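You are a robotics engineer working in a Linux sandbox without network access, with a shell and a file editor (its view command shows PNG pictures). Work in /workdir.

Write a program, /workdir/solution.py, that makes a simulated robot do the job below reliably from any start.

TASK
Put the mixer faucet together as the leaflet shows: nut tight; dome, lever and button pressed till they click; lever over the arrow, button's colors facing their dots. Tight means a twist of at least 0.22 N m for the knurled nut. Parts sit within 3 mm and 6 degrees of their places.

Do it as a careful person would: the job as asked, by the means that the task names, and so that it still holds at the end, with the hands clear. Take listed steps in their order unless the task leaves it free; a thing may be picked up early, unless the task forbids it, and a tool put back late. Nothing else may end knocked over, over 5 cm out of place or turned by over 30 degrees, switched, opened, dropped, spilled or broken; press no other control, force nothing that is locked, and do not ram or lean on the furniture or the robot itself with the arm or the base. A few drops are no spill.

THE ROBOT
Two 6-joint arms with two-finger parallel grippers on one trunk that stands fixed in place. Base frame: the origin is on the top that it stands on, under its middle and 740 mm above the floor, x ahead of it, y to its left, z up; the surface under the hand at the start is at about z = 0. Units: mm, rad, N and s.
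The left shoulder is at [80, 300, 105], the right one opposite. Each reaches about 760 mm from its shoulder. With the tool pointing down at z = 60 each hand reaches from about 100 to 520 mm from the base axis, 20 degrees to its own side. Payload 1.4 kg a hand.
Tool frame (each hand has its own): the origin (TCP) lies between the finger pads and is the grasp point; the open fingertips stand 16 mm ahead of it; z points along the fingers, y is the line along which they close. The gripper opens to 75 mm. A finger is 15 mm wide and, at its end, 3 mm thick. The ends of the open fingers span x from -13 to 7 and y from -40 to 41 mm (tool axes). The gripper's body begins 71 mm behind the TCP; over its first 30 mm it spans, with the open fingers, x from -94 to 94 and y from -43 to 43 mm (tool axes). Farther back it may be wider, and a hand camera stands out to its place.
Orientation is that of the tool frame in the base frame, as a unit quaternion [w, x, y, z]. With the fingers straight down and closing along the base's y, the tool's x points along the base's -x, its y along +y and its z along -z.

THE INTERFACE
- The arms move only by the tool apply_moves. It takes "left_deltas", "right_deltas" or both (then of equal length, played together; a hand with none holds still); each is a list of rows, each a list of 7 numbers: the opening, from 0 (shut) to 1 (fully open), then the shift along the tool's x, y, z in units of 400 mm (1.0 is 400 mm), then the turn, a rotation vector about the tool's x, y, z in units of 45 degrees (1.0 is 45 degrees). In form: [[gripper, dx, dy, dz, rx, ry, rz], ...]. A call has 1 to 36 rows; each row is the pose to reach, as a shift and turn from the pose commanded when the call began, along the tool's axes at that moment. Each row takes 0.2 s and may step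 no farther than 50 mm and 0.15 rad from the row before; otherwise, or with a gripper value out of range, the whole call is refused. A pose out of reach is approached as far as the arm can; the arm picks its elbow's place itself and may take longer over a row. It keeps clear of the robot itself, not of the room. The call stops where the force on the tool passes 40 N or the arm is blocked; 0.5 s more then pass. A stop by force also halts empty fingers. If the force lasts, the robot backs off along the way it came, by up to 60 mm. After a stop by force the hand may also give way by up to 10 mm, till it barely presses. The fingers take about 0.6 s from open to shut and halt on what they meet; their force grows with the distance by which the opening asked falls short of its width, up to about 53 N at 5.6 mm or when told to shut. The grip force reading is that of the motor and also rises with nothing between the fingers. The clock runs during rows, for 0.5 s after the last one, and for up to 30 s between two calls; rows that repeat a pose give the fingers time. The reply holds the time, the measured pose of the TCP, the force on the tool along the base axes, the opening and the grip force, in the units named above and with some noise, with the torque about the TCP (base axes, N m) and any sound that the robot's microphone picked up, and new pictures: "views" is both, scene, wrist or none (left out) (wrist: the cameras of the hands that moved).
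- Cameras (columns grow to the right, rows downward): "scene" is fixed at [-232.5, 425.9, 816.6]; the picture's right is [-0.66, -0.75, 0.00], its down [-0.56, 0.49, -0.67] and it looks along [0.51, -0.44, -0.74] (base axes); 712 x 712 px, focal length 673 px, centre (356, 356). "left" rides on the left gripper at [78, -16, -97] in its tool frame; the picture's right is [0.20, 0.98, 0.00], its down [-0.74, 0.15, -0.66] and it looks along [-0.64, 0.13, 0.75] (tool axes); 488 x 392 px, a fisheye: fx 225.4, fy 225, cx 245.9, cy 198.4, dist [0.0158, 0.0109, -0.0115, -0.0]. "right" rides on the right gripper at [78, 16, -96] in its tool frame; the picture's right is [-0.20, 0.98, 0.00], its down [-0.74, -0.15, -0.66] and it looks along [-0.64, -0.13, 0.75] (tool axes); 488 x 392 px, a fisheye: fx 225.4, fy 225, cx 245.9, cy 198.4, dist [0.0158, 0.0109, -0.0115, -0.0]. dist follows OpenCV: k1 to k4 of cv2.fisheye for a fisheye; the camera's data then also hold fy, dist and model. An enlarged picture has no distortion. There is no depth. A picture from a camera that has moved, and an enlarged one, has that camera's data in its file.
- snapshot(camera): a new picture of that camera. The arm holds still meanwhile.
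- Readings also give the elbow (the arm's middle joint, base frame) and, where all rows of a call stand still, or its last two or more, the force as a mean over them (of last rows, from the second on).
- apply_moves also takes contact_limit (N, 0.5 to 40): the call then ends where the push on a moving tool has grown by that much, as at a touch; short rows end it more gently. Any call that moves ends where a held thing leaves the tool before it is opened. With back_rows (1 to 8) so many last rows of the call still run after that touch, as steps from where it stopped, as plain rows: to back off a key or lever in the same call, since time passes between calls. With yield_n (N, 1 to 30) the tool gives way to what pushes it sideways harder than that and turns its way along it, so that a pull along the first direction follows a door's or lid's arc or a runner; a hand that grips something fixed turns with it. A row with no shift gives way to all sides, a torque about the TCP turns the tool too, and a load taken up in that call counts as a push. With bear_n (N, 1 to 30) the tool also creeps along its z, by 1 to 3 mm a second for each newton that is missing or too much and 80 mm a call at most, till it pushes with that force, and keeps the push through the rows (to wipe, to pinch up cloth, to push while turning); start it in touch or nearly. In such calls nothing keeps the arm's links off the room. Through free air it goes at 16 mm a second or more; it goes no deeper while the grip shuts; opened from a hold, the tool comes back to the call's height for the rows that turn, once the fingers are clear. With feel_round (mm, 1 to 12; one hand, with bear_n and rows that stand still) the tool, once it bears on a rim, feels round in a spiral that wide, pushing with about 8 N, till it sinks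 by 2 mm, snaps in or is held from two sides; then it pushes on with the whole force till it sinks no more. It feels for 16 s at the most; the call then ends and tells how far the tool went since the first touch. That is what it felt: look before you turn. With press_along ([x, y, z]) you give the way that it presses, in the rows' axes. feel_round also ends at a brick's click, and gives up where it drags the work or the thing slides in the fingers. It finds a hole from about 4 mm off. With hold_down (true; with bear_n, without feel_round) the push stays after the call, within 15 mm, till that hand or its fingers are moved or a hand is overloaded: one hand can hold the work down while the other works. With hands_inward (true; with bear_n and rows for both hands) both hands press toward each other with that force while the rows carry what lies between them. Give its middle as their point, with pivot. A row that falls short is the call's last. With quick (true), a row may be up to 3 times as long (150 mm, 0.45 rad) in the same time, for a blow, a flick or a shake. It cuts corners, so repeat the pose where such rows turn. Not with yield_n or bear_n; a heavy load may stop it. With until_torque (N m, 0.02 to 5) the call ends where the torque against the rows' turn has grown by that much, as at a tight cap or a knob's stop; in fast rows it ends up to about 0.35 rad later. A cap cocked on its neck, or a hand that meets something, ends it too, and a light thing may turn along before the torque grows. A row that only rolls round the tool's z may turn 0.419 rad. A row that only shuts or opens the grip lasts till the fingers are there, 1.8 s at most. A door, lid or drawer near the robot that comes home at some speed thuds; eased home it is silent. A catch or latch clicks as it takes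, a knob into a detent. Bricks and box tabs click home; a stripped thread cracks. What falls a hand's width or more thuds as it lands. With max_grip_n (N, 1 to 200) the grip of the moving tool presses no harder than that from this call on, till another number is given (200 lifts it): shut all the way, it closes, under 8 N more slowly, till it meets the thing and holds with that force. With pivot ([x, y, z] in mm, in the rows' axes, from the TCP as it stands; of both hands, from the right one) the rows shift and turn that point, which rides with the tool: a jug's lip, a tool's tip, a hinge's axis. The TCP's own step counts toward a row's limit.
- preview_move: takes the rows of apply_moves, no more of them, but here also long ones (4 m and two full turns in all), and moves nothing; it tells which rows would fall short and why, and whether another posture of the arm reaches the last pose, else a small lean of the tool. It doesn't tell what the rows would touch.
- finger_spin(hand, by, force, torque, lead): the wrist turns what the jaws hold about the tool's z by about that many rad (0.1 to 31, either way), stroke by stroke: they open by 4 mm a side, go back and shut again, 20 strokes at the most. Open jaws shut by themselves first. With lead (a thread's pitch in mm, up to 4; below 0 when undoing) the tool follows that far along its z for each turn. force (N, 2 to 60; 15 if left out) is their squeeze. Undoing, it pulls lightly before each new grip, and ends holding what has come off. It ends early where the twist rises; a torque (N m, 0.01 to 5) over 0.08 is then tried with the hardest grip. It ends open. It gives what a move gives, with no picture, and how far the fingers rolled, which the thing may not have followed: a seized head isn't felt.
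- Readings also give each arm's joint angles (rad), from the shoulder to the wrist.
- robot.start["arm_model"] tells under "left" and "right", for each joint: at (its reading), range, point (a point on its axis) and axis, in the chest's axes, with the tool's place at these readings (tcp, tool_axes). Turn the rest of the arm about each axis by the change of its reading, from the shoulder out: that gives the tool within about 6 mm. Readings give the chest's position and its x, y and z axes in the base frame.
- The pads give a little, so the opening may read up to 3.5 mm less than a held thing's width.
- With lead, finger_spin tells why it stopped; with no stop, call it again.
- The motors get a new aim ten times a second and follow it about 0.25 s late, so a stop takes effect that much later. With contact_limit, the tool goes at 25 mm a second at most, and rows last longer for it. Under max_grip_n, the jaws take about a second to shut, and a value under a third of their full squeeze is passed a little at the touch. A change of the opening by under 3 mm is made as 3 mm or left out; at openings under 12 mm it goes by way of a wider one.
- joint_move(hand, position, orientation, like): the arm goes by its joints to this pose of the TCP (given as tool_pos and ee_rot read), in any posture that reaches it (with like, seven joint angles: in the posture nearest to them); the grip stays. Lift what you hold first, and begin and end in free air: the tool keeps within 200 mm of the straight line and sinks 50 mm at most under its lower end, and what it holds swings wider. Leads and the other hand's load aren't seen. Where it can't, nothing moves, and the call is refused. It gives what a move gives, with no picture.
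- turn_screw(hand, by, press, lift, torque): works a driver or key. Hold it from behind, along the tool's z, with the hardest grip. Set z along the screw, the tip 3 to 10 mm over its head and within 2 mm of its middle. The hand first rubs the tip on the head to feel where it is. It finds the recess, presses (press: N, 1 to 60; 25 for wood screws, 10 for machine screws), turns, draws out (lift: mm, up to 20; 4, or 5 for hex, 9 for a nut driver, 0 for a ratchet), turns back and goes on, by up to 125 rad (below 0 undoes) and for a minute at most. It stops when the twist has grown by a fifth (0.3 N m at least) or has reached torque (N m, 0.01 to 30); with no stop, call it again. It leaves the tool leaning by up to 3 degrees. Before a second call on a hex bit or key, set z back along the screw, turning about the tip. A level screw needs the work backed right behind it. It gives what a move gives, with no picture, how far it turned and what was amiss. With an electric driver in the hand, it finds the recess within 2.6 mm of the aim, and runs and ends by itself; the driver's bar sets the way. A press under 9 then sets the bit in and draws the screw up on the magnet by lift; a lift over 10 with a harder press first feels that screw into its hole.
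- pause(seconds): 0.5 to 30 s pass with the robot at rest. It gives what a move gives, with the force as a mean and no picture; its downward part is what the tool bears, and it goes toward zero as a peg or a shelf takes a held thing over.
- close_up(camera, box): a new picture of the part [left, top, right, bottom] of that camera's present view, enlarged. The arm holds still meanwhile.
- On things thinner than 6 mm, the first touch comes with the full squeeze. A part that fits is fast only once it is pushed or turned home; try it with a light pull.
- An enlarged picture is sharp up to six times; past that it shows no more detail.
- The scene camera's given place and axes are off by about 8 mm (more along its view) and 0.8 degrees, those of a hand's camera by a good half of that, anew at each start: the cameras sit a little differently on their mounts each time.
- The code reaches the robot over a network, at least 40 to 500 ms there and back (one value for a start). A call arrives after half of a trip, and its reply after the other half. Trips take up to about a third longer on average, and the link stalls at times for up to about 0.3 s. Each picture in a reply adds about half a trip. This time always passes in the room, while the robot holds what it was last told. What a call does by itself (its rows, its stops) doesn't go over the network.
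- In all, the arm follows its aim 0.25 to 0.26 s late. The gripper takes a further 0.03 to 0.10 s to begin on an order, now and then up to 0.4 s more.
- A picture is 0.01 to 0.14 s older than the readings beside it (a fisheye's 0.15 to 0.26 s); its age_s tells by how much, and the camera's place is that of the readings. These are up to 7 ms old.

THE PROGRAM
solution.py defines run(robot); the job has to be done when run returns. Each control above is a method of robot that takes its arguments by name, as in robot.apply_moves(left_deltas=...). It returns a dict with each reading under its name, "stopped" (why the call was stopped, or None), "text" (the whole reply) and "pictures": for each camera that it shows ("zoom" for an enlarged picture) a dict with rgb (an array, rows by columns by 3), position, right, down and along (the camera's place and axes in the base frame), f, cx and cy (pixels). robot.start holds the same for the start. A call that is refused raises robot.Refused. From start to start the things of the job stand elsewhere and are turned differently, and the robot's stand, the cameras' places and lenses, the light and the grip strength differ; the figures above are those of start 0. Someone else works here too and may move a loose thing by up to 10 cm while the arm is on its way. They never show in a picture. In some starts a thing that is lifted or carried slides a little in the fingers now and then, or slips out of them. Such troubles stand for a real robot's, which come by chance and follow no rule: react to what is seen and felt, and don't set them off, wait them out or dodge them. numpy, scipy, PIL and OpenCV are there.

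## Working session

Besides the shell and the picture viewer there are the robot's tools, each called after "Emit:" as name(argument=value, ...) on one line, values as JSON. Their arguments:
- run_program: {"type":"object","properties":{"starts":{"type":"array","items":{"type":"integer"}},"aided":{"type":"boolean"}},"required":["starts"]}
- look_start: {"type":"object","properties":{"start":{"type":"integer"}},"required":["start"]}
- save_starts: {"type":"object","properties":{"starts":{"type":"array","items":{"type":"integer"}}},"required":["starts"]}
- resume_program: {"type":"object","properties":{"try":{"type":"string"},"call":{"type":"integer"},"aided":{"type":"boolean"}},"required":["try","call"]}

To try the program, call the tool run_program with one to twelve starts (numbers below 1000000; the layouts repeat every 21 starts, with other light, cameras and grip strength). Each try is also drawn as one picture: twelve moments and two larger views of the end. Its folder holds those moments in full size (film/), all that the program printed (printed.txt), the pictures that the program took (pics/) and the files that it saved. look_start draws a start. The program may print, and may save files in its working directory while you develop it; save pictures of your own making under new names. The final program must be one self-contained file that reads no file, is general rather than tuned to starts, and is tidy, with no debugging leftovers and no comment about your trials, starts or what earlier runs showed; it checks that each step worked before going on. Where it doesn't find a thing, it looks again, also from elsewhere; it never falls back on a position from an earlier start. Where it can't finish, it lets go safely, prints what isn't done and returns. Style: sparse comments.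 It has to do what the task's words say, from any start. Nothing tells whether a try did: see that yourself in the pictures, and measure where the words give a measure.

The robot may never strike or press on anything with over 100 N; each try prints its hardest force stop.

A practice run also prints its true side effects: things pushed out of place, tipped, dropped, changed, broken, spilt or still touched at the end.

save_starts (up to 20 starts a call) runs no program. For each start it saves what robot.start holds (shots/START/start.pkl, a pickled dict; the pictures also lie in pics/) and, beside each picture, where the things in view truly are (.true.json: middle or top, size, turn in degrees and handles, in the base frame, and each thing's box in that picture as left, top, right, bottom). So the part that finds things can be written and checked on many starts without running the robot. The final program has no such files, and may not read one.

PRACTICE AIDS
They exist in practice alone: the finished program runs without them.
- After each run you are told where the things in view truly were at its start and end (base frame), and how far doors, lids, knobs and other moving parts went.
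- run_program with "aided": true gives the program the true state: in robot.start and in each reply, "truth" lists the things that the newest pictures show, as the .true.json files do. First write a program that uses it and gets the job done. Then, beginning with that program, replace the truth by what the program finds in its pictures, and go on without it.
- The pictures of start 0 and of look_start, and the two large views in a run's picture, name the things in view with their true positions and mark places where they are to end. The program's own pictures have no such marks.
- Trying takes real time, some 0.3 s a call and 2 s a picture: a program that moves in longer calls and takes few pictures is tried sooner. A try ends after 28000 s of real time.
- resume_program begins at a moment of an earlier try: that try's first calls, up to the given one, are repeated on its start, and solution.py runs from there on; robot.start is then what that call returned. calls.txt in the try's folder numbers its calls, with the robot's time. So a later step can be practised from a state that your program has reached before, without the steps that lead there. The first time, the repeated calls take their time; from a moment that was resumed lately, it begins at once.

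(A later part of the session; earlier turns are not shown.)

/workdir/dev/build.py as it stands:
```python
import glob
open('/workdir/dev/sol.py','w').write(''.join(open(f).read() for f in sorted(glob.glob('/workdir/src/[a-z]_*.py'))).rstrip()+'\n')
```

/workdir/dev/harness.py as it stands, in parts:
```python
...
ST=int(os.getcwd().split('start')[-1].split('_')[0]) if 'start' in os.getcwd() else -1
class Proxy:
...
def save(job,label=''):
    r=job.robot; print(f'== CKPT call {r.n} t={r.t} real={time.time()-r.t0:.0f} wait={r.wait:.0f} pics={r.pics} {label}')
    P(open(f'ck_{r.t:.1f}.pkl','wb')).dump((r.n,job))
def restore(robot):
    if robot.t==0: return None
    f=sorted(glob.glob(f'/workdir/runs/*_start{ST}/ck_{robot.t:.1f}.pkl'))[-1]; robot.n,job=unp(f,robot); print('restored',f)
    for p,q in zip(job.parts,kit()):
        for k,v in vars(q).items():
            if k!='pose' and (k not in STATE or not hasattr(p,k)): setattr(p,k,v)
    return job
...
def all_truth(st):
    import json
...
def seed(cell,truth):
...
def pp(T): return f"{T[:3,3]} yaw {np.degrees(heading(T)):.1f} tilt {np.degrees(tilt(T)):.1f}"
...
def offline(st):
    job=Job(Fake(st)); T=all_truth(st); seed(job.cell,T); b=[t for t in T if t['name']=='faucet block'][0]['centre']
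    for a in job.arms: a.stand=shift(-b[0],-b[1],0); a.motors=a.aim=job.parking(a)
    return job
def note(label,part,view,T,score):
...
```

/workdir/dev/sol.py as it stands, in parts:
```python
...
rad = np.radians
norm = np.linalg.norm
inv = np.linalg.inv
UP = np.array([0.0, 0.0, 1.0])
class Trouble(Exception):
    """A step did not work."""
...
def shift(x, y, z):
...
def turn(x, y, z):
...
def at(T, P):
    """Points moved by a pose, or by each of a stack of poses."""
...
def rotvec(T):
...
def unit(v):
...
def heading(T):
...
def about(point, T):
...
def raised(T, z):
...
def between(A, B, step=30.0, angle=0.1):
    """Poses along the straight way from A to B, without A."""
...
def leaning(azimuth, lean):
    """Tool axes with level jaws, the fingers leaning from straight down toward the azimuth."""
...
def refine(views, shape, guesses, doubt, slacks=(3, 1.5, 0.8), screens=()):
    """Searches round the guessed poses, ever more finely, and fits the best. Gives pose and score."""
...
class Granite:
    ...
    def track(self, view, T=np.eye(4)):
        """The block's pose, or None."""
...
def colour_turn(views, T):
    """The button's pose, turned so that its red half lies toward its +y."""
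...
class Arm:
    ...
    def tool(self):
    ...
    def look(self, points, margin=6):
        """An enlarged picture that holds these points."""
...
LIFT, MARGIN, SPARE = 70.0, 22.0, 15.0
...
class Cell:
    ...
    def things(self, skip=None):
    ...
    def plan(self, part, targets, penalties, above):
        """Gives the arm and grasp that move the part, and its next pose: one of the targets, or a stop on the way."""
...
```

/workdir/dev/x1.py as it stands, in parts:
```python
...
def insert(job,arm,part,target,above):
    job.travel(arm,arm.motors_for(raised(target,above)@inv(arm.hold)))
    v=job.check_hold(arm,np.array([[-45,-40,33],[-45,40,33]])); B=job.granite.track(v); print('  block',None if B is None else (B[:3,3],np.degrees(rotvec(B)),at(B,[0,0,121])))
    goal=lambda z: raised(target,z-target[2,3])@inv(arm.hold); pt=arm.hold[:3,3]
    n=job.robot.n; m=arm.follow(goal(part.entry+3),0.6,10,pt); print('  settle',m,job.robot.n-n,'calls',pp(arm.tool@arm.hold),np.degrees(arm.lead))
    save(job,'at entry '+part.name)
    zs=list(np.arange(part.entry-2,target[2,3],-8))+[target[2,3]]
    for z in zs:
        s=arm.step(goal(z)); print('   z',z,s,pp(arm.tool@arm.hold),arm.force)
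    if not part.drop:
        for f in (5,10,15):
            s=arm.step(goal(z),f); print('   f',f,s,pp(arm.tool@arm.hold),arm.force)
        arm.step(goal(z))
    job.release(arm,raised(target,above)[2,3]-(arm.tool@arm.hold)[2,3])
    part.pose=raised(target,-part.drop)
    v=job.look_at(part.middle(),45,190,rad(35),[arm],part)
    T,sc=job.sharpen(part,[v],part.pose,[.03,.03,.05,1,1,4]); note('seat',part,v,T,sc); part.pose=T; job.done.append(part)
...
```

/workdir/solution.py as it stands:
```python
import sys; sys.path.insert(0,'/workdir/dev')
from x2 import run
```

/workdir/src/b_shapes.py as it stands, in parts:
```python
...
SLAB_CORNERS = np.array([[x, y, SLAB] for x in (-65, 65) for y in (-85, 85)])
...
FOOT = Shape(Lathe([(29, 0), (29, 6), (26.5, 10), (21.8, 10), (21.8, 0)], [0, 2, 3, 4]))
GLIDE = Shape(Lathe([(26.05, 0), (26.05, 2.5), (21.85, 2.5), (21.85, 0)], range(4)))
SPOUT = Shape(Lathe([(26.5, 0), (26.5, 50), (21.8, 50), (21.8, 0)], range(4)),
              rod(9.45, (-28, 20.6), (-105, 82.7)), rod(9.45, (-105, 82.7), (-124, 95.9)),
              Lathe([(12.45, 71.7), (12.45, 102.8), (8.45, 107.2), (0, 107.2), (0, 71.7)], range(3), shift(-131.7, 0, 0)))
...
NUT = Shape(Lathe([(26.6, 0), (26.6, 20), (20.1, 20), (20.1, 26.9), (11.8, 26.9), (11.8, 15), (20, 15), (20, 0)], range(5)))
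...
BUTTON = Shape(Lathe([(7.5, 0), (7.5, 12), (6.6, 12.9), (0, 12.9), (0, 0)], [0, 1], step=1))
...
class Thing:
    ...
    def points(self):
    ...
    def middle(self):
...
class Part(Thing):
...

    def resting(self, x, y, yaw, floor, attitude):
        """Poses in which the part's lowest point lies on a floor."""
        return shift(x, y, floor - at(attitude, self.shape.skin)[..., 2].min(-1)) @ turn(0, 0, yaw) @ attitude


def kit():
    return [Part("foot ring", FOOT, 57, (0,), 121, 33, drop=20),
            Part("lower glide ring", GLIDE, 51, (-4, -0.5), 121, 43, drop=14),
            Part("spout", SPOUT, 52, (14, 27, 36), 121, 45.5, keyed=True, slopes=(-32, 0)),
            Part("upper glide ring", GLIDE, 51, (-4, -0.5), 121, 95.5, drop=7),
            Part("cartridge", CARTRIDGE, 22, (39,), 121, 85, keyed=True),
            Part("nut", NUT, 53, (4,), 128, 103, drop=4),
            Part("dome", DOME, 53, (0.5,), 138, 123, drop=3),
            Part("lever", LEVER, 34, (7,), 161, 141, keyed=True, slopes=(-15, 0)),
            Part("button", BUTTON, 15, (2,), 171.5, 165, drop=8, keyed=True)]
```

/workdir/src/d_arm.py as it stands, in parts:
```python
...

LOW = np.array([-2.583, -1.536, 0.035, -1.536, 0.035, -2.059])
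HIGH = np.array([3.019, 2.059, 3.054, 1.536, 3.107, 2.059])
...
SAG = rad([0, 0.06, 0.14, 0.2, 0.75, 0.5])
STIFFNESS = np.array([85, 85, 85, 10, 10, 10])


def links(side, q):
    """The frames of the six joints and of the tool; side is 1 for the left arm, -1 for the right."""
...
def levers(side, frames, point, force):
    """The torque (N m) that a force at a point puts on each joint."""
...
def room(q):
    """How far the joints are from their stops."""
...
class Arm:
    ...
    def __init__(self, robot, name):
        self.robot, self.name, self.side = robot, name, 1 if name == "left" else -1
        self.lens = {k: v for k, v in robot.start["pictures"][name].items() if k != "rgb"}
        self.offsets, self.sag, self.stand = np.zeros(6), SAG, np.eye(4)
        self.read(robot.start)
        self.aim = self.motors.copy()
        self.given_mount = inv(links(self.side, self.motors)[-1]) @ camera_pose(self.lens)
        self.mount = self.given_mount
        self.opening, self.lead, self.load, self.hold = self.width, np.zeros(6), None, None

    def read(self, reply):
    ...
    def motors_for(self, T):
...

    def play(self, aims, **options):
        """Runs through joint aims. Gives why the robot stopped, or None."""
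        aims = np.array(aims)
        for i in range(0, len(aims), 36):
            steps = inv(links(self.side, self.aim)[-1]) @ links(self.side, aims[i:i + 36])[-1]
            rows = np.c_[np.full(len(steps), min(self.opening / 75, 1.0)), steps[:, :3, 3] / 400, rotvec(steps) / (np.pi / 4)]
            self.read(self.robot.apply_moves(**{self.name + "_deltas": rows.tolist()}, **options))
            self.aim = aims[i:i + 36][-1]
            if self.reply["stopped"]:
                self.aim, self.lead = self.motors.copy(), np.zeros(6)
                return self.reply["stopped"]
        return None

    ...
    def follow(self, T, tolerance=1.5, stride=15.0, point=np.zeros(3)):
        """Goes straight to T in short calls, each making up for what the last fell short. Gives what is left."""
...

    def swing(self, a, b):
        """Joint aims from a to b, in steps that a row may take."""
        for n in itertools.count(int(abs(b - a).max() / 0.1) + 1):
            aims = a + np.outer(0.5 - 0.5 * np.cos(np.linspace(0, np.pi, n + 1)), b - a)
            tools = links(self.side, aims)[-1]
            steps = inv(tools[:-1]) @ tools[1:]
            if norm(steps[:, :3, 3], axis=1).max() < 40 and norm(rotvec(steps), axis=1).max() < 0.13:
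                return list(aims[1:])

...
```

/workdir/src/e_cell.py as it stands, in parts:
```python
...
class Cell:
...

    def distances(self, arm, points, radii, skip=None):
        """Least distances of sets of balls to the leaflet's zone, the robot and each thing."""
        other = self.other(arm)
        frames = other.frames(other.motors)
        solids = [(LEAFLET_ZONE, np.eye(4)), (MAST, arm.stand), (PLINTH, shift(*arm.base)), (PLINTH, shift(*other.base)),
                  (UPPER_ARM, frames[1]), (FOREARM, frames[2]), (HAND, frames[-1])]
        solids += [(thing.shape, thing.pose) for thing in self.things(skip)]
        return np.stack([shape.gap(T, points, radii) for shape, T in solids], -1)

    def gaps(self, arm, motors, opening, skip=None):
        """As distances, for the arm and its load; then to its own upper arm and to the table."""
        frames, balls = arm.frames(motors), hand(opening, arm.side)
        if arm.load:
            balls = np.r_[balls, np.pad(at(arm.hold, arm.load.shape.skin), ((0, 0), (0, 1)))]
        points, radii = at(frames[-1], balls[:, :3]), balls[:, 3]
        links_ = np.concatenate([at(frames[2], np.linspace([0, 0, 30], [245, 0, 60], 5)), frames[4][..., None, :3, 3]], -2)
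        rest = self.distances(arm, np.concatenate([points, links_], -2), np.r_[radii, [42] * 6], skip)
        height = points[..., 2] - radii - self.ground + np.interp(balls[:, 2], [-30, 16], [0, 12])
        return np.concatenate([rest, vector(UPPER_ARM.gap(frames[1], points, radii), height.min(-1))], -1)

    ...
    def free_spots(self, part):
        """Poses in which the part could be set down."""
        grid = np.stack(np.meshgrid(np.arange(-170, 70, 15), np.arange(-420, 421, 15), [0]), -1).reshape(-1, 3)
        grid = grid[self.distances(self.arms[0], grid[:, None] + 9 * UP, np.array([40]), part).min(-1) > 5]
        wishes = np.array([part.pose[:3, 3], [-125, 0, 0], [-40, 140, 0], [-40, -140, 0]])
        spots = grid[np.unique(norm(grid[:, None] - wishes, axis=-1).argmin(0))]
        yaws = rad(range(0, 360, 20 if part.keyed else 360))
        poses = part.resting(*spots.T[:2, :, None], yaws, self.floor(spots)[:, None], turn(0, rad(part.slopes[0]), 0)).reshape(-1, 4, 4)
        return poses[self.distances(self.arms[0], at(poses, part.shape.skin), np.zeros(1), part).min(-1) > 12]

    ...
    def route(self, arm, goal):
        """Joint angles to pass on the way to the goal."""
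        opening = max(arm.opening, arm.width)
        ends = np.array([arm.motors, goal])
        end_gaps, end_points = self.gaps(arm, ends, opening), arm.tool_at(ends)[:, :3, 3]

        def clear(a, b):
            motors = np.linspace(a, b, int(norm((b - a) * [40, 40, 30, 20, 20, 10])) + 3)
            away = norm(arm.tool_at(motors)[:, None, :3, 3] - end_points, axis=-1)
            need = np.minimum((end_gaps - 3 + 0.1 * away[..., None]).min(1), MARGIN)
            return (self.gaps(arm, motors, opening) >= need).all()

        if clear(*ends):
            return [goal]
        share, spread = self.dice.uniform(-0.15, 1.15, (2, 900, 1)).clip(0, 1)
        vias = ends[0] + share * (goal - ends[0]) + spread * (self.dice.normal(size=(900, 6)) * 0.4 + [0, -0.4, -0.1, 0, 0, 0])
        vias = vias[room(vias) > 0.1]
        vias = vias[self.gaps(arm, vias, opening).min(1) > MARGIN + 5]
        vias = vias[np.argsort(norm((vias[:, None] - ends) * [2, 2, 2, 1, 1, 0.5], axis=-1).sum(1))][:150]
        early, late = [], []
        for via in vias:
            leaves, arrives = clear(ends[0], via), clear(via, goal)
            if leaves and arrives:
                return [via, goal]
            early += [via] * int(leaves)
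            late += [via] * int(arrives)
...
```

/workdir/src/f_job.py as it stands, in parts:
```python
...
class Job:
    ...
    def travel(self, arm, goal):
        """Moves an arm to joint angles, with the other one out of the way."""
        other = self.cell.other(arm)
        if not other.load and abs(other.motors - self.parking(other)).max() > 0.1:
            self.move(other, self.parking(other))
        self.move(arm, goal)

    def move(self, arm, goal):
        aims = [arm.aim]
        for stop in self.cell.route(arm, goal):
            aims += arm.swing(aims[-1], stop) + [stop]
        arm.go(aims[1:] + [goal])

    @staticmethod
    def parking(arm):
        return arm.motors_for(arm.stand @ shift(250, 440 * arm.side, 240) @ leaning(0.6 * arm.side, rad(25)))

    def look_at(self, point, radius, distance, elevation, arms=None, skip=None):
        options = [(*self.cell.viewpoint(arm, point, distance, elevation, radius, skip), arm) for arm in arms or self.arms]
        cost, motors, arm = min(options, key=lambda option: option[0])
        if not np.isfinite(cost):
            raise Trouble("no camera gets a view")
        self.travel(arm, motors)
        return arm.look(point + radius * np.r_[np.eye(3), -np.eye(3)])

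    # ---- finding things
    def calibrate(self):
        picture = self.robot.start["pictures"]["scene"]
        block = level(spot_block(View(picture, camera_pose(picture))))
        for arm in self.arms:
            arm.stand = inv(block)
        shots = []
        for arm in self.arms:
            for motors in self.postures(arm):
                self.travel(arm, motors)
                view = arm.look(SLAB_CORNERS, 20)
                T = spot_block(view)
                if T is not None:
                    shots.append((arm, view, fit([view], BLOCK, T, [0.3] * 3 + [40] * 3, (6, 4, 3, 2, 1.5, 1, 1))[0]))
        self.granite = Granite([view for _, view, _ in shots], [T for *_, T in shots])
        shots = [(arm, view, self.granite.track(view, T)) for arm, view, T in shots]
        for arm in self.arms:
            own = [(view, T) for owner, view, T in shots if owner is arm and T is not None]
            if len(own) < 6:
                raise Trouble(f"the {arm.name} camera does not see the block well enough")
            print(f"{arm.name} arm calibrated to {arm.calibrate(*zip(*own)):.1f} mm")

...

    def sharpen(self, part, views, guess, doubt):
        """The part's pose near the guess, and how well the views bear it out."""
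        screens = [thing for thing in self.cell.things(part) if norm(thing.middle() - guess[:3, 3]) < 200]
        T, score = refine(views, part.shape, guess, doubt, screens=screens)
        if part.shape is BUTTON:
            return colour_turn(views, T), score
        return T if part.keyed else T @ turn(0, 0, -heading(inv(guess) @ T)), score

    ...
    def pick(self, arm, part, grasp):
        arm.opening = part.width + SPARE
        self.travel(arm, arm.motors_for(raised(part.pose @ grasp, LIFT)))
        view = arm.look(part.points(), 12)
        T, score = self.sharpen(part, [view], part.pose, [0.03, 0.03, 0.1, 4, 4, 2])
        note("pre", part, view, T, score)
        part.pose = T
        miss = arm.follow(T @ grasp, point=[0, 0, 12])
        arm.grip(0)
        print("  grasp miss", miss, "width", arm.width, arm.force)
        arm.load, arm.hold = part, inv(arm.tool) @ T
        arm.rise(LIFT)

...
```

```bash
cd /workdir; python3 - <<'E'
import re
def sub(f,a,b,n=1):
    s=open(f).read(); assert a in s,(f,a); open(f,'w').write(s.replace(a,b) if n==0 else s.replace(a,b,n))
f='src/d_arm.py'
sub(f,"STIFFNESS = np.array([85, 85, 85, 10, 10, 10])\n","STIFFNESS = np.array([85, 85, 85, 10, 10, 10])\nPLAY = rad([0.2, 0.33, 0.24, 0.26, 0.18, 0.18])\n")
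sub(f,"        self.opening, self.lead, self.load, self.hold = self.width, np.zeros(6), None, None\n",
"        self.opening, self.load, self.hold = self.width, None, None\n        self.lead, self.sense = np.zeros(6), np.zeros(6)\n")
s=open(f).read()
a=s.index("    def play(self"); b=s.index("    def swing(self")
s=s[:a]+'''    def parking(self):
        return self.motors_for(self.stand @ shift(250, 440 * self.side, 240) @ leaning(0.6 * self.side, rad(25)))

    def play(self, aims, **options):
        """Runs through joint aims. Gives why the robot stopped, or None."""
        aims = np.array(aims)
        for i in range(0, len(aims), 36):
            steps = inv(links(self.side, self.aim)[-1]) @ links(self.side, aims[i:i + 36])[-1]
            rows = np.c_[np.full(len(steps), min(self.opening / 75, 1.0)), steps[:, :3, 3] / 400, rotvec(steps) / (np.pi / 4)]
            self.read(self.robot.apply_moves(**{self.name + "_deltas": rows.tolist()}, **options))
            self.aim = aims[i:i + 36][-1]
            if self.reply["stopped"] or "bear_n" in options:
                self.slacken()
                break
        return self.reply["stopped"]

    def slacken(self):
        self.aim, self.lead, self.sense = self.motors.copy(), np.zeros(6), np.zeros(6)

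    def go(self, aims):
        """A move through free air."""
        path = np.array([self.aim, *aims])
        stop = self.play(path[1:])
        if stop:
            raise Trouble(f"the {self.name} arm stopped: {stop}")
        for left in path[-1] - path:
            self.sense = np.where(abs(left) > 2.5 * PLAY, np.sign(left), self.sense)
        self.aim = np.clip(self.aim, self.motors - 0.03, self.motors + 0.03)
        self.lead = self.aim - self.motors

    def grip(self, opening, **options):
        self.opening = opening
        return self.play([self.aim] * 2, **options)

    def step(self, T, push=0.0, **options):
        """Aims for T, allowing for the joints' friction, and bears down with this force."""
        q = self.motors_for(T)
        if room(q) < 0:
            raise Trouble(f"out of the {self.name} arm's reach")
        sense = np.where(abs(q - self.motors) > PLAY / 4, np.sign(q - self.motors), self.sense)
        self.lead, self.sense = self.lead + (sense - self.sense) * PLAY, sense
        aim = q + self.lead + levers(self.side, self.frames(q), T[:3, 3], -push * UP) / STIFFNESS
        return self.play(self.swing(self.aim, aim) + [aim], **options)

    def creep(self, T):
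        """A step that also makes up for what the last one fell short."""
        stop = self.step(T)
        self.lead = np.clip(self.aim - self.motors, -0.04, 0.04)
        return stop

    def descend(self, T, tolerance, point):
        """Comes down on T in ever shorter steps. Gives how far a point of the tool is left from its place."""
        height = at(self.tool, point)[2] - at(T, point)[2]
        for above in [h for h in (45, 20, 11, 6, 3, 1) if h < height - 2] + [0] * 5:
            self.creep(raised(T, above))
            miss = at(T, point) - at(self.tool, point)
            if DEBUG: print("     ", above, at(raised(T, above), point) - at(self.tool, point), self.force)
            if above < 2 and norm(miss[:2]) < tolerance and miss[2] > -tolerance:
                break
        return miss

    def bear(self, force, **options):
        """Lets the robot push straight down with this force."""
        nominal = links(self.side, self.motors_for(raised(self.tool, [0, -10])))[-1]
        way = unit((inv(nominal[0]) @ nominal[1])[:3, 3])
        return self.play([self.aim] * 5, bear_n=force, press_along=way.tolist(), **options)

    def rise(self, height):
        """Straight up, as far as the arm reaches."""
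        aims = self.motors_for(between(self.tool, raised(self.tool, height), 10))
        path = [self.aim]
        for aim in itertools.takewhile(lambda q: room(q) > 0, aims):
            path += self.swing(path[-1], aim)
        self.go(path)

'''+s[b:]
s=s.replace("LOW = np.array","DEBUG = False\nLOW = np.array",1)
open(f,'w').write(s)
f='src/e_cell.py'
sub(f,'''    def distances(self, arm, points, radii, skip=None):
        """Least distances of sets of balls to the leaflet's zone, the robot and each thing."""
        other = self.other(arm)
        frames = other.frames(other.motors)
''','''    def distances(self, arm, points, radii, skip=None, parked=True):
        """Least distances of sets of balls to the leaflet's zone, the robot and each thing."""
        other = self.other(arm)
        frames = other.frames(other.parking() if parked and not other.load else other.motors)
''')
sub(f,"def gaps(self, arm, motors, opening, skip=None):","def gaps(self, arm, motors, opening, skip=None, parked=True):")
sub(f,"np.r_[radii, [42] * 6], skip)","np.r_[radii, [42] * 6], skip, parked)")
sub(f,"        yaws = rad(range(0, 360, 20 if part.keyed else 360))\n","        yaws = rad(range(0, 360, 20))\n")
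sub(f,"end_gaps, end_points = self.gaps(arm, ends, opening),","end_gaps, end_points = self.gaps(arm, ends, opening, parked=False),")
sub(f,"return (self.gaps(arm, motors, opening) >= need).all()","return (self.gaps(arm, motors, opening, parked=False) >= need).all()")
sub(f,"vias = vias[self.gaps(arm, vias, opening).min(1)","vias = vias[self.gaps(arm, vias, opening, parked=False).min(1)")
f='src/f_job.py'
sub(f,'''    @staticmethod
    def parking(arm):
        return arm.motors_for(arm.stand @ shift(250, 440 * arm.side, 240) @ leaning(0.6 * arm.side, rad(25)))

''','')
sub(f,"self.parking(other)","other.parking()",0)
sub(f,"miss = arm.follow(T @ grasp, point=[0, 0, 12])","miss = arm.descend(T @ grasp, 1.2, [0, 0, 12])")
sub('dev/harness.py',"job.parking(a)","a.parking()")
sub('src/b_shapes.py',"22, (39,), 121, 85","22, (41,), 121, 85")
sub('src/b_shapes.py',"15, (2,), 171.5, 165, drop=8","15, (5,), 171.5, 165, drop=3")
sub('src/b_shapes.py',"121, 33, drop=20","121, 33, drop=5")
sub('src/b_shapes.py',"121, 43, drop=14","121, 43, drop=7")
E
cd dev; python3 build.py; (python3 p1.py 0 2 4 6 > o1.txt & python3 p1.py 1 3 14 16 > o2.txt; wait); cat o1.txt o2.txt
```

```text
start 0
  foot ring          | r cost 2.7 lean 43 h 4 az 62->10 at [ 0.  0. 38.] yaw -60 (1.8s)
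  lower glide ring   | l cost 2.0 lean 43 h 0 az -34->-45 at [ 0.  0. 50.] yaw -15 (1.9s)
  spout              | l cost 2.2 lean 36 h 18 az -74->20 at [ 0.  0. 46.] yaw 0 (3.5s)
  upper glide ring   | l cost 1.0 lean 22 h -2 az 26->-45 at [  0.   0. 102.] yaw -75 (3.2s)
  cartridge          | r cost 2.0 lean 29 h 44 az 54->30 at [ 0.  0. 85.] yaw 0 (0.6s)
  nut                | r cost 0.8 lean 29 h 7 az -2->45 at [  0.   0. 107.] yaw 45 (0.6s)
  dome               | r cost 1.2 lean 29 h 3 az -42->50 at [  0.   0. 126.] yaw 90 (0.5s)
  lever              | r cost 3.1 lean 15 h 9 az -20->160 at [ -95. -120.    4.] yaw -20 (2.6s) | r cost 1.0 lean 29 h 10 az -1->20 at [  0.   0. 141.] yaw 0 (0.4s)
  button             | r cost 2.7 lean 29 h 8 az 57->30 at [  0.   0. 168.] yaw 0 (0.4s)
start 2
  foot ring          | r cost 3.0 lean 43 h 4 az 42->70 at [ 0.  0. 38.] yaw 30 (1.2s)
  lower glide ring   | r cost 2.0 lean 43 h 0 az 32->-15 at [ 0.  0. 50.] yaw -45 (2.0s)
  spout              | r cost 3.1 lean 29 h 39 az -8->-20 at [ 0.  0. 46.] yaw 0 (2.9s)
  upper glide ring   | l cost 8.8 lean -13 h 1 az 55->50 at [-35. 135.   0.] yaw 60 (2.0s) | r cost 1.8 lean 15 h 1 az 60->30 at [  0.   0. 102.] yaw 30 (1.4s)
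  cartridge          | r cost 2.3 lean 22 h 43 az -57->70 at [ 0.  0. 85.] yaw 0 (0.6s)
  nut                | r cost 0.7 lean 22 h 6 az -2->30 at [  0.   0. 107.] yaw 30 (0.5s)
  dome               | r cost 1.1 lean 22 h 3 az -42->35 at [  0.   0. 126.] yaw 75 (0.5s)
  lever              | r cost 1.3 lean 29 h 10 az 47->-20 at [  0.   0. 141.] yaw 0 (0.2s)
  button             | r cost 2.9 lean 29 h 8 az -129->60 at [  0.   0. 168.] yaw 0 (0.4s)
start 4
  foot ring          | l cost 3.9 lean 43 h 4 az -33->5 at [ 0.  0. 38.] yaw -135 (0.6s)
  lower glide ring   | l cost 2.0 lean 36 h 3 az 28->-30 at [ 0.  0. 50.] yaw -60 (1.9s)
  spout              | l cost 1.2 lean 29 h 17 az -72->20 at [ 0.  0. 46.] yaw 0 (3.4s)
  upper glide ring   | l cost 0.9 lean 22 h -2 az -2->-45 at [  0.   0. 102.] yaw -45 (2.0s)
  cartridge          | l cost 2.0 lean 29 h 44 az -76->-20 at [ 0.  0. 85.] yaw 0 (0.8s)
  nut                | r cost 0.8 lean 29 h 7 az 3->45 at [  0.   0. 107.] yaw 45 (0.7s)
  dome               | r cost 1.2 lean 29 h 3 az 43->55 at [  0.   0. 126.] yaw 15 (0.5s)
  lever              | l cost 1.1 lean 29 h 10 az -35->-0 at [  0.   0. 141.] yaw 0 (0.3s)
  button             | r cost 4.5 lean 15 h 7 az 128->0 at [ -20. -210.    4.] yaw 20 (5.3s) | l cost 2.6 lean 29 h 8 az -30->-50 at [  0.   0. 168.] yaw 0 (0.7s)
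start 6
  foot ring          | r cost 2.8 lean 43 h 4 az 127->75 at [ 0.  0. 38.] yaw 75 (0.7s)
  lower glide ring   | l cost 2.1 lean 36 h 3 az 30->-60 at [ 0.  0. 50.] yaw -90 (2.5s)
  spout              | l cost 10.3 lean 71 h 33 az 27->-120 at [ 0.  0. 46.] yaw 90 (5.2s)
  upper glide ring   | l cost 1.1 lean 29 h -1 az -0->-60 at [  0.   0. 102.] yaw -60 (2.2s)
  cartridge          | r cost 2.0 lean 22 h 43 az -56->50 at [ 0.  0. 85.] yaw 0 (0.6s)
  nut                | r cost 0.7 lean 22 h 6 az 3->30 at [  0.   0. 107.] yaw 30 (0.6s)
  dome               | r cost 1.1 lean 22 h 3 az -37->35 at [  0.   0. 126.] yaw 75 (0.5s)
  lever              | r cost 2.3 lean 15 h 9 az -154->40 at [  0.   0. 141.] yaw 0 (0.2s)
  button             | r cost 2.7 lean 29 h 8 az -83->40 at [  0.   0. 168.] yaw 0 (0.4s)
start 1
  foot ring          | r cost 3.0 lean 43 h 4 az 41->-5 at [ 0.  0. 38.] yaw -45 (2.2s)
  lower glide ring   | l cost 2.0 lean 36 h 3 az 31->-60 at [ 0.  0. 50.] yaw -90 (2.6s)
  spout              | l cost 1.5 lean 29 h 17 az -119->-30 at [ 0.  0. 46.] yaw 0 (4.5s)
  upper glide ring   | l cost 1.1 lean 29 h -1 az 1->-60 at [  0.   0. 102.] yaw -60 (2.6s)
  cartridge          | r cost 5.5 lean -13 h 42 az -75->160 at [ 0.  0. 85.] yaw 0 (0.5s)
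  nut                | r cost 0.7 lean 22 h 6 az -5->30 at [  0.   0. 107.] yaw 60 (0.7s)
  dome               | r cost 1.1 lean 22 h 3 az -40->35 at [  0.   0. 126.] yaw 75 (0.6s)
  lever              | r cost 3.0 lean 15 h 9 az -5->-151 at [-140. -315.    4.] yaw 0 (2.3s) | r cost 1.0 lean 29 h 10 az -0->-0 at [  0.   0. 141.] yaw 0 (0.3s)
  button             | r cost 6.2 lean 15 h 7 az -159->60 at [  0.   0. 168.] yaw 0 (0.3s)
start 3
  foot ring          | l cost 2.8 lean 43 h 4 az -36->-20 at [ 0.  0. 38.] yaw -60 (0.5s)
  lower glide ring   | r cost 2.0 lean 43 h 0 az 26->75 at [ 0.  0. 50.] yaw 45 (2.3s)
  spout              | l cost 3.8 lean 43 h 18 az 65->-105 at [ 0.  0. 46.] yaw 75 (1.9s)
  upper glide ring   | l cost 1.1 lean 29 h -1 az -4->-60 at [  0.   0. 102.] yaw -60 (2.5s)
  cartridge          | r cost 3.8 lean 22 h 43 az -97->90 at [ 0.  0. 85.] yaw 0 (0.6s)
  nut                | r cost 0.7 lean 22 h 6 az -7->35 at [  0.   0. 107.] yaw -45 (0.7s)
  dome               | r cost 1.8 lean 29 h 3 az 27->30 at [  0.   0. 126.] yaw -30 (0.6s)
  lever              | r cost 2.0 lean 22 h 9 az 70->-20 at [  0.   0. 141.] yaw 0 (0.2s)
  button             | r cost 6.1 lean 29 h 8 az -94->50 at [ -20. -210.    4.] yaw -80 (5.0s) | r cost 2.6 lean 29 h 8 az -50->30 at [  0.   0. 168.] yaw 0 (0.6s)
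start 14
  foot ring          | l cost 5.6 lean 43 h 4 az 100->5 at [ 0.  0. 38.] yaw 15 (0.8s)
  lower glide ring   | l cost 2.0 lean 43 h 0 az -13->-75 at [ 0.  0. 50.] yaw -45 (1.8s)
  spout              | l cost 3.2 lean 29 h 17 az 90->-100 at [ 0.  0. 46.] yaw 90 (2.3s)
  upper glide ring   | l cost 0.9 lean 22 h -2 az 17->-45 at [  0.   0. 102.] yaw -45 (2.2s)
  cartridge          | r cost 4.5 lean 22 h 43 az -24->120 at [ -95. -120.    0.] yaw -40 (4.7s) | l cost 2.1 lean 29 h 44 az -50->-10 at [ 0.  0. 85.] yaw 0 (0.9s)
  nut                | r cost 0.8 lean 29 h 7 az -3->45 at [  0.   0. 107.] yaw 45 (0.8s)
  dome               | r cost 2.0 lean 29 h 3 az -5->55 at [  0.   0. 126.] yaw -165 (0.7s)
  lever              | r cost 2.6 lean 22 h 9 az 130->80 at [-170. -210.    4.] yaw -100 (3.9s) | l cost 0.9 lean 29 h 10 az -110->-10 at [  0.   0. 141.] yaw 0 (0.3s)
  button             | r cost 3.2 lean 36 h 9 az 113->20 at [  0.   0. 168.] yaw 0 (0.4s)
start 16
  foot ring          | l cost 2.9 lean 43 h 4 az 1->-105 at [ 0.  0. 38.] yaw -15 (1.5s)
  lower glide ring   | l cost 2.3 lean 29 h 2 az 43->-65 at [ 0.  0. 50.] yaw -105 (2.3s)
  spout              | l cost 1.3 lean 22 h 16 az -118->-30 at [ 0.  0. 46.] yaw 0 (2.8s)
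  upper glide ring   | l cost 1.0 lean 22 h -2 az 13->-65 at [  0.   0. 102.] yaw -75 (1.3s)
  cartridge          | r cost 2.4 lean 29 h 44 az 78->-0 at [ 0.  0. 85.] yaw 0 (0.4s)
  nut                | r cost 0.8 lean 22 h 6 az 25->45 at [  0.   0. 107.] yaw 15 (0.4s)
  dome               | r cost 1.0 lean 22 h 3 az -6->50 at [  0.   0. 126.] yaw 180 (0.3s)
  lever              | r cost 5.3 lean 15 h 9 az 3->129 at [-110.  120.    4.] yaw -80 (1.1s) | l cost 1.2 lean 29 h 10 az -109->-30 at [  0.   0. 141.] yaw 0 (0.3s)
  button             | r cost 2.8 lean 29 h 8 az -46->10 at [  0.   0. 168.] yaw 0 (0.4s)
```

```bash
cd /workdir; python3 - <<'E'
s=open('src/f_job.py').read()
a=s.index("    def sharpen(self")
s=s[:a]+'''    def sharpen(self, part, views, guesses, doubt):
        """The part's pose near the guesses, and how well the views bear it out."""
        first = np.reshape(guesses, (-1, 4, 4))[0]
        screens = [thing for thing in self.cell.things(part) if norm(thing.middle() - first[:3, 3]) < 200]
        T, score = refine(views, part.shape, guesses, doubt, screens=screens)
        if part.shape is BUTTON:
            return colour_turn(views, T), score
        return T if part.keyed else T @ turn(0, 0, -heading(inv(first) @ T)), score

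    def targets(self, part):
        """The poses in which a part may go on, what speaks against each, and the height from which it comes."""
        yaws = rad(range(-90, 91, 15) if part.shape is SPOUT else [0] if part.keyed else range(0, 360, 15))
        top = max(thing.points()[:, 2].max() for thing in [self.cell.block] + self.done if thing.shape is not SPOUT)
        lowest = part.seat + part.drop
        return shift(0, 0, lowest) @ turn(0, 0, yaws), (yaws != 0) * (1 + abs(yaws) / 2) * part.keyed, top + 20 - lowest

    def pick(self, arm, part, grasp):
        arm.opening = part.width + SPARE
        self.travel(arm, arm.motors_for(raised(part.pose @ grasp, LIFT)))
        view = arm.look(part.core(part.pose), 12)
        T, score = self.sharpen(part, [view], part.pose, [0.03, 0.03, 0.1, 4, 4, 2])
        note("pre", part, view, T, score)
        part.pose = T
        miss = arm.descend(T @ grasp, 1.2, [0, 0, 12])
        arm.grip(0)
        print("  grasp miss", miss, "width", arm.width, arm.force)
        arm.load, arm.hold = part, inv(arm.tool) @ T
        arm.rise(LIFT)

    def check_hold(self, arm):
        """Measures how the part lies in the fingers."""
        part = arm.load
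        guess = arm.tool @ arm.hold
        view = arm.look(part.core(guess), 16)
        T, score = self.sharpen(part, [view], guess, [0.04] * 3 + [1.2] * 3)
        x, z, pitch, yaw = (self.cell.dice.normal(size=(2500, 4)) * [6, 6, 0.12, 0.25 * part.keyed]).T
        slips = arm.tool @ shift(x, 0, z) @ about([0, 0, 10], turn(0, pitch, 0)) @ arm.hold @ turn(0, 0, yaw)
        slipped, better = self.sharpen(part, [view], slips, [0.04, 0.04, 0.08, 1.5, 1.5, 1.5])
        print("   slip", better, score, (inv(T) @ slipped)[:3, 3], np.degrees(rotvec(inv(T) @ slipped)))
        if better > score + 0.03:
            T, score = slipped, better
        note("hand", part, view, T, score)
        print("   moved in hand", (inv(guess) @ T)[:3, 3], np.degrees(rotvec(inv(guess) @ T)))
        arm.hold = inv(arm.tool) @ T

    def release(self, arm, height):
        part = arm.load
        part.pose = arm.tool @ arm.hold
        arm.load = None
        arm.grip(arm.width + 12)
        arm.rise(height)
        return part
'''
open('src/f_job.py','w').write(s)
s=open('src/b_shapes.py').read()
s=s.replace('''    def resting(self''','''    def core(self, T):
        """Points of the part in this pose, without the far end of its handle or tube."""
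        return at(T, self.shape.skin[self.shape.skin[:, 0] > -65])

    def resting(self''').replace("121, 33, drop=5","121, 33, drop=10").replace("121, 43, drop=7","121, 43, drop=10")
open('src/b_shapes.py','w').write(s)
E
cat > dev/x3.py <<'E'
from harness import *
def held(arm): return pp(arm.tool@arm.hold)+f' F {arm.force} w {arm.width}'
def seatview(job,arm,part,guess):
    part.pose=guess
    v=job.look_at(at(guess,[0,0,part.shape.middle[2]]),45,190,rad(35),[arm],part)
    g=raised(guess,job.cell.dice.uniform(-8,12,600))@turn(0,0,job.cell.dice.normal(size=600)*.15*part.keyed); g[0]=guess
    T,sc=job.sharpen(part,[v],g,[.03,.03,.05,1,1,2]); note('seat',part,v,T,sc); part.pose=T
def insert(job,arm,part,target,above):
    job.travel(arm,arm.motors_for(raised(target,above)@inv(arm.hold)))
    job.check_hold(arm); B=job.granite.track(arm.look(SLAB_CORNERS,0)); print('  block',None if B is None else at(B,[0,0,121]))
    if B is not None: target=B@target
    goal=lambda z: raised(target,z-target[2,3])@inv(arm.hold); pt=arm.hold[:3,3]
    n=job.robot.n; m=arm.descend(goal(part.entry+3),0.7,pt); print('  settle',m,job.robot.n-n,'calls',held(arm))
    job.arm,job.target=arm,target; save(job,'at entry '+part.name)
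    if part.shape in (FOOT,GLIDE):
        z=part.entry+3
        for dz in (3,3,4,6,10,15,15,15,15):
            z=max(z-dz,target[2,3]); arm.creep(goal(z)); print('   z',z,held(arm))
            if z==target[2,3]: break
    else:
        arm.bear(12,feel_round=4); print('   feel',held(arm))
        arm.play([arm.aim]*2); print('   hold',held(arm))
        if part.shape not in (NUT,BUTTON): arm.bear(25); print('   bear',held(arm))
    save(job,'in '+part.name)
    job.release(arm,raised(target,above)[2,3]-(arm.tool@arm.hold)[2,3])
    seatview(job,arm,part,raised(target,-part.drop) if part.shape in (FOOT,GLIDE) else part.pose); job.done.append(part)
def put(job,arm,part,T):
    job.travel(arm,arm.motors_for(raised(T,LIFT)@inv(arm.hold))); job.check_hold(arm)
    arm.descend(T@inv(arm.hold),1.5,arm.hold[:3,3]); print('  put',held(arm)); job.release(arm,LIFT); part.pose=T
def run(robot):
    robot=Proxy(robot); job=restore(robot); sol.DEBUG=ST==0
    if not job:
        job=Job(robot); job.calibrate(); seed(job.cell,all_truth(ST)); save(job,'calibrated')
    for part in job.parts[len(job.done):6]:
        tg,pen,above=job.targets(part)
        while True:
            arm,g,T=job.cell.plan(part,tg,pen,above); print(part.name,arm.name,round(job.cell.cost,1),pp(T),'lean',np.degrees(np.arcsin(-g[2,0])).round())
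            job.pick(arm,part,g)
            if T[2,3]>30: break
            put(job,arm,part,T)
        insert(job,arm,part,T,above); save(job,'done '+part.name)
E
cd dev; python3 build.py; sed -i 's/x2/x3/' ../solution.py; cat ../solution.py
```

```text
import sys; sys.path.insert(0,'/workdir/dev')
from x3 import run
```

Emit:
run_program(starts=[0,4,1], aided=true)

```text
start 0: the program crashed; ended at 182 s after 96 calls; force stops 1, the hardest at 40 N; side effects: faucet glide0 is still touched; picture: runs/014_start0/film.png
truly, at the start (base frame, mm): foot ring middle [277.0, 218.0, 10.0], turned -98.0 degrees; glide ring middle [275.0, 394.0, 15.0], turned -94.0 degrees; glide ring middle [269.0, 307.0, 15.0], turned -94.0 degrees; swivel spout middle [354.0, 316.0, 57.0], turned 176.0 degrees; valve cartridge middle [352.0, -236.0, 42.0], turned -66.0 degrees; knurled nut middle [370.0, -310.0, 18.0], turned -92.0 degrees; dome cover middle [367.0, -398.0, 13.0], turned -92.0 degrees; faucet lever middle [253.0, -414.0, 11.0], turned 70.0 degrees; hot and cold button middle [299.0, -345.0, 11.0], turned -63.0 degrees; parts tray middle [311.0, 304.0, 37.0], turned -94.0 degrees; parts tray middle [328.0, -309.0, 11.0], turned -92.0 degrees; faucet block middle [315.0, -13.0, 61.0], turned -90.0 degrees; leaflet middle [572.0, -23.0, 133.0], turned -80.0 degrees
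truly, at the end (base frame, mm): foot ring middle [316.0, -14.0, 115.0], turned -120.0 degrees; glide ring middle [272.0, 392.0, 79.0], turned -94.0 degrees; glide ring middle [269.0, 307.0, 15.0], turned -94.0 degrees; swivel spout middle [354.0, 316.0, 57.0], turned 176.0 degrees; valve cartridge middle [352.0, -236.0, 42.0], turned -66.0 degrees; knurled nut middle [370.0, -310.0, 18.0], turned -92.0 degrees; dome cover middle [367.0, -398.0, 13.0], turned -92.0 degrees; faucet lever middle [253.0, -414.0, 11.0], turned 70.0 degrees; hot and cold button middle [299.0, -345.0, 11.0], turned -63.0 degrees; parts tray middle [311.0, 304.0, 37.0], turned -94.0 degrees; parts tray middle [328.0, -309.0, 11.0], turned -92.0 degrees; faucet block middle [315.0, -13.0, 61.0], turned -90.0 degrees
lt 7.0 F [-7.5 -6.6 16.3] w 54.2
   z 42.96762907540581 [14.15 11.8  78.59] yaw -45.7 tilt 7.1 F [-6.6 -6.1 20.8] w 53.5
== CKPT call 81 t=153.8 real=184 wait=161 pics=25 in foot ring
   [82] stops so far: 1, the hardest at 40 N | stopped in row 1 (right hand): the force on the tool passed its limit at 40 N (the readings are from after the stop); the commanded pose is now the measured one
   [83] stops so far: 1, the hardest at 40 N
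   [84] stops so far: 1, the hardest at 40 N
  seat #2 foot ring: [ 0.69  0.39 23.52] yaw -45.3 tilt 2.8 score 0.51
== CKPT call 85 t=160.4 real=192 wait=168 pics=26 done foot ring
lower glide ring left 1.4 [ 0.  0. 53.] yaw 0.0 tilt 0.0 lean 36.0
   [86] stops so far: 1, the hardest at 40 N
   [87] stops so far: 1, the hardest at 40 N
  pre #3 lower glide ring: [-39.19 408.47  14.  ] yaw -4.0 tilt 0.3 score 0.85
   [89] stops so far: 1, the hardest at 40 N
      45 [-0.24  0.7  -1.05] [1.5 0.  0.8]
   [90] stops so far: 1, the hardest at 40 N
      20 [ 0.35 -0.06  0.44] [ 0.2 -0.6  0.5]
   [91] stops so far: 1, the hardest at 40 N
      11 [-0.36  1.03 -0.64] [ 0.1 -0.1  0.5]
   [92] stops so far: 1, the hardest at 40 N
      6 [1.15 0.17 1.66] [0.4 0.1 0.4]
   [93] stops so far: 1, the hardest at 40 N
      3 [-0.26  0.66 -0.47] [-0.6 -0.7  0.5]
   [94] stops so far: 1, the hardest at 40 N
      1 [ 0.24 -0.57  0.17] [-0.4 -0.3  1.1]
   [95] stops so far: 1, the hardest at 40 N
  grasp miss [ 0.24 -0.57 -0.83] width 49.2 [ 0.4 -0.4  2.5]
   [96] stops so far: 1, the hardest at 40 N
Traceback (most recent call last):
  File "/workdir/dev/x3.py", line 41, in run
    insert(job,arm,part,T,above); save(job,'done '+part.name)
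    ~~~~~~^^^^^^^^^^^^^^^^^^^^^^
  File "/workdir/dev/x3.py", line 9, in insert
    job.travel(arm,arm.motors_for(raised(target,above)@inv(arm.hold)))
    ~~~~~~~~~~^^^^^^^^^^^^^^^^^^^^^^^^^^^^^^^^^^^^^^^^^^^^^^^^^^^^^^^^
  File "/workdir/dev/sol.py", line 1021, in travel
    self.move(arm, goal)
    ~~~~~~~~~^^^^^^^^^^^
  File "/workdir/dev/sol.py", line 1025, in move
    for stop in self.cell.route(arm, goal):
                ~~~~~~~~~~~~~~~^^^^^^^^^^^
  File "/workdir/dev/sol.py", line 1001, in route
    raise Trouble(f"the {arm.name} arm finds no way")
sol.Trouble: the left arm finds no way

start 4: the program crashed; ended at 190 s after 100 calls; force stops 1, the hardest at 48 N; side effects: faucet glide0 is still touched; picture: runs/014_start4/film.png
truly, at the start (base frame, mm): foot ring middle [177.0, 396.0, 6.0], turned 97.0 degrees; glide ring middle [294.0, 435.0, 15.0], turned -92.0 degrees; glide ring middle [292.0, 347.0, 15.0], turned -92.0 degrees; swivel spout middle [376.0, 360.0, 57.0], turned 178.0 degrees; valve cartridge middle [333.0, -116.0, 42.0], turned -146.0 degrees; knurled nut middle [363.0, -198.0, 18.0], turned -87.0 degrees; dome cover middle [368.0, -286.0, 13.0], turned -87.0 degrees; faucet lever middle [235.0, -137.0, 12.0], turned -125.0 degrees; hot and cold button middle [111.0, -180.0, 7.0], turned 58.0 degrees; parts tray middle [334.0, 346.0, 37.0], turned -92.0 degrees; parts tray middle [321.0, -201.0, 11.0], turned -87.0 degrees; leaflet middle [542.0, 150.0, 133.0], turned -90.0 degrees; faucet block middle [315.0, 87.0, 61.0], turned -90.0 degrees
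truly, at the end (base frame, mm): foot ring middle [196.0, 302.0, 6.0], turned 97.0 degrees; glide ring middle [295.0, 435.0, 80.0], turned -92.0 degrees; glide ring middle [292.0, 347.0, 15.0], turned -92.0 degrees; swivel spout middle [376.0, 360.0, 57.0], turned 178.0 degrees; valve cartridge middle [333.0, -116.0, 42.0], turned -146.0 degrees; knurled nut middle [363.0, -198.0, 18.0], turned -87.0 degrees; dome cover middle [368.0, -286.0, 13.0], turned -87.0 degrees; faucet lever middle [235.0, -137.0, 12.0], turned -125.0 degrees; hot and cold button middle [111.0, -180.0, 7.0], turned 58.0 degrees; parts tray middle [334.0, 346.0, 37.0], turned -92.0 degrees; parts tray middle [321.0, -201.0, 11.0], turned -87.0 degrees; faucet block middle [316.0, 87.0, 61.0], turned -90.0 degrees; leaflet middle [542.0, 150.0, 133.0], turned -90.0 degrees
t 6.4 F [-20.   10.6  24.8] w 0.0
   [82] stops so far: 1, the hardest at 48 N | stopped in row 2 (left hand): the force on the tool passed its limit at 48 N (the readings are from after the stop); the commanded pose is now the measured one
   z 53 [ 20.61  -0.42 104.52] yaw 48.9 tilt 8.8 F [-10.8   6.3  10.7] w 0.3
   [83] stops so far: 1, the hardest at 48 N
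   z 42.55710081736213 [ 19.63  -6.16 103.08] yaw 48.3 tilt 10.5 F [-18.9  14.5  23.9] w 0.0
== CKPT call 83 t=163.3 real=184 wait=162 pics=25 in foot ring
   [84] stops so far: 1, the hardest at 48 N
   [85] stops so far: 1, the hardest at 48 N
   [86] stops so far: 1, the hardest at 48 N
   [87] stops so far: 1, the hardest at 48 N
  seat #2 foot ring: [-0.21  0.97 23.73] yaw 44.9 tilt 2.2 score 0.46
== CKPT call 88 t=171.0 real=193 wait=170 pics=26 done foot ring
lower glide ring left 1.4 [ 0.  0. 53.] yaw -90.0 tilt 0.0 lean 36.0
   [89] stops so far: 1, the hardest at 48 N
   [90] stops so far: 1, the hardest at 48 N
  pre #3 lower glide ring: [-20.91 347.89  13.75] yaw -2.0 tilt 0.4 score 0.83
   [92] stops so far: 1, the hardest at 48 N
   [93] stops so far: 1, the hardest at 48 N
   [94] stops so far: 1, the hardest at 48 N
   [95] stops so far: 1, the hardest at 48 N
   [96] stops so far: 1, the hardest at 48 N
   [97] stops so far: 1, the hardest at 48 N
   [98] stops so far: 1, the hardest at 48 N
  grasp miss [ 0.54  0.78 -0.63] width 49.1 [-0.5  1.4  0.9]
   [99] stops so far: 1, the hardest at 48 N
   [100] stops so far: 1, the hardest at 48 N
Traceback (most recent call last):
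  File "/workdir/dev/x3.py", line 41, in run
    insert(job,arm,part,T,above); save(job,'done '+part.name)
    ~~~~~~^^^^^^^^^^^^^^^^^^^^^^
  File "/workdir/dev/x3.py", line 9, in insert
    job.travel(arm,arm.motors_for(raised(target,above)@inv(arm.hold)))
    ~~~~~~~~~~^^^^^^^^^^^^^^^^^^^^^^^^^^^^^^^^^^^^^^^^^^^^^^^^^^^^^^^^
  File "/workdir/dev/sol.py", line 1021, in travel
    self.move(arm, goal)
    ~~~~~~~~~^^^^^^^^^^^
  File "/workdir/dev/sol.py", line 1025, in move
    for stop in self.cell.route(arm, goal):
                ~~~~~~~~~~~~~~~^^^^^^^^^^^
  File "/workdir/dev/sol.py", line 1001, in route
    raise Trouble(f"the {arm.name} arm finds no way")
sol.Trouble: the left arm finds no way

start 1: the program crashed; ended at 456 s after 213 calls; force stops 3, the hardest at 47 N; side effects: faucet nut is still touched; picture: runs/014_start1/film.png
truly, at the start (base frame, mm): foot ring middle [276.0, 94.0, 10.0], turned -89.0 degrees; glide ring middle [273.0, 270.0, 15.0], turned -89.0 degrees; glide ring middle [275.0, 182.0, 15.0], turned -89.0 degrees; swivel spout middle [359.0, 200.0, 57.0], turned -179.0 degrees; valve cartridge middle [332.0, -302.0, 42.0], turned 35.0 degrees; knurled nut middle [375.0, -382.0, 18.0], turned -65.0 degrees; dome cover middle [362.0, -486.0, 13.0], turned -90.0 degrees; faucet lever middle [243.0, -450.0, 17.0], turned 55.0 degrees; hot and cold button middle [247.0, -522.0, 11.0], turned 51.0 degrees; parts tray middle [317.0, 183.0, 37.0], turned -89.0 degrees; parts tray middle [320.0, -398.0, 11.0], turned -90.0 degrees; leaflet middle [572.0, -195.0, 133.0], turned -85.0 degrees; faucet block middle [315.0, -113.0, 61.0], turned -90.0 degrees
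truly, at the end (base frame, mm): foot ring middle [365.0, -168.0, 39.0], turned -124.0 degrees; glide ring middle [316.0, -113.0, 35.0], turned -165.0 degrees; glide ring middle [314.0, -113.0, 90.0], turned -149.0 degrees; swivel spout middle [255.0, -108.0, 89.0], turned -95.0 degrees; valve cartridge middle [314.0, -113.0, 123.0], turned -92.0 degrees; knurled nut middle [370.0, -382.0, 69.0], turned -66.0 degrees; dome cover middle [362.0, -486.0, 13.0], turned -90.0 degrees; faucet lever middle [243.0, -450.0, 17.0], turned 55.0 degrees; hot and cold button middle [247.0, -522.0, 11.0], turned 51.0 degrees; parts tray middle [320.0, -398.0, 11.0], turned -90.0 degrees; leaflet middle [572.0, -195.0, 133.0], turned -85.0 degrees; faucet block middle [315.0, -113.0, 61.0], turned -90.0 degrees; parts tray middle [317.0, 178.0, 37.0], turned -88.0 degrees
rdest at 47 N
  settle [-0.6   0.11  0.77] 4 calls [  0.47   0.37 123.23] yaw 0.0 tilt 0.2 F [0.1 1.2 0.4] w 20.5
== CKPT call 196 t=404.4 real=413 wait=367 pics=41 at entry cartridge
   [197] the right tool went since the first touch: [0.3, -0.3, -0.4] | stops so far: 3, the hardest at 47 N
   feel [ 1.39  0.01 84.  ] yaw 0.5 tilt 1.2 F [-1.4  0.1  7.6] w 20.1
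   [198] stops so far: 3, the hardest at 47 N
   hold [ 1.48 -0.08 84.  ] yaw 0.5 tilt 1.2 F [-0.9 -0.7  8.2] w 20.1
   [199] stops so far: 3, the hardest at 47 N
   bear [ 3.12  0.26 82.38] yaw 1.0 tilt 3.1 F [-2.8 -0.6 19.4] w 20.5
== CKPT call 199 t=427.4 real=447 wait=401 pics=41 in cartridge
   [200] stops so far: 3, the hardest at 47 N
   [201] stops so far: 3, the hardest at 47 N
   [202] stops so far: 3, the hardest at 47 N
  seat #14 cartridge: [ 1.33  0.3  84.93] yaw -1.4 tilt 0.6 score 0.80
== CKPT call 203 t=434.4 real=454 wait=408 pics=42 done cartridge
nut right 0.7 [  0.   0. 107.] yaw 60.0 tilt 0.0 lean 22.0
   [204] stops so far: 3, the hardest at 47 N
  pre #15 nut: [  62.28 -268.67    4.  ] yaw 25.0 tilt 0.8 score 0.62
   [206] stops so far: 3, the hardest at 47 N
   [207] stops so far: 3, the hardest at 47 N
   [208] stops so far: 3, the hardest at 47 N
   [209] stops so far: 3, the hardest at 47 N
   [210] stops so far: 3, the hardest at 47 N
   [211] stops so far: 3, the hardest at 47 N
   [212] stops so far: 3, the hardest at 47 N
  grasp miss [-0.07  0.17 -1.06] width 51.8 [0.5 0.8 2.5]
   [213] stops so far: 3, the hardest at 47 N
Traceback (most recent call last):
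  File "/workdir/dev/x3.py", line 41, in run
    insert(job,arm,part,T,above); save(job,'done '+part.name)
    ~~~~~~^^^^^^^^^^^^^^^^^^^^^^
  File "/workdir/dev/x3.py", line 9, in insert
    job.travel(arm,arm.motors_for(raised(target,above)@inv(arm.hold)))
    ~~~~~~~~~~^^^^^^^^^^^^^^^^^^^^^^^^^^^^^^^^^^^^^^^^^^^^^^^^^^^^^^^^
  File "/workdir/dev/sol.py", line 1021, in travel
    self.move(arm, goal)
    ~~~~~~~~~^^^^^^^^^^^
  File "/workdir/dev/sol.py", line 1025, in move
    for stop in self.cell.route(arm, goal):
                ~~~~~~~~~~~~~~~^^^^^^^^^^^
  File "/workdir/dev/sol.py", line 1001, in route
    raise Trouble(f"the {arm.name} arm finds no way")
sol.Trouble: the right arm finds no way
```

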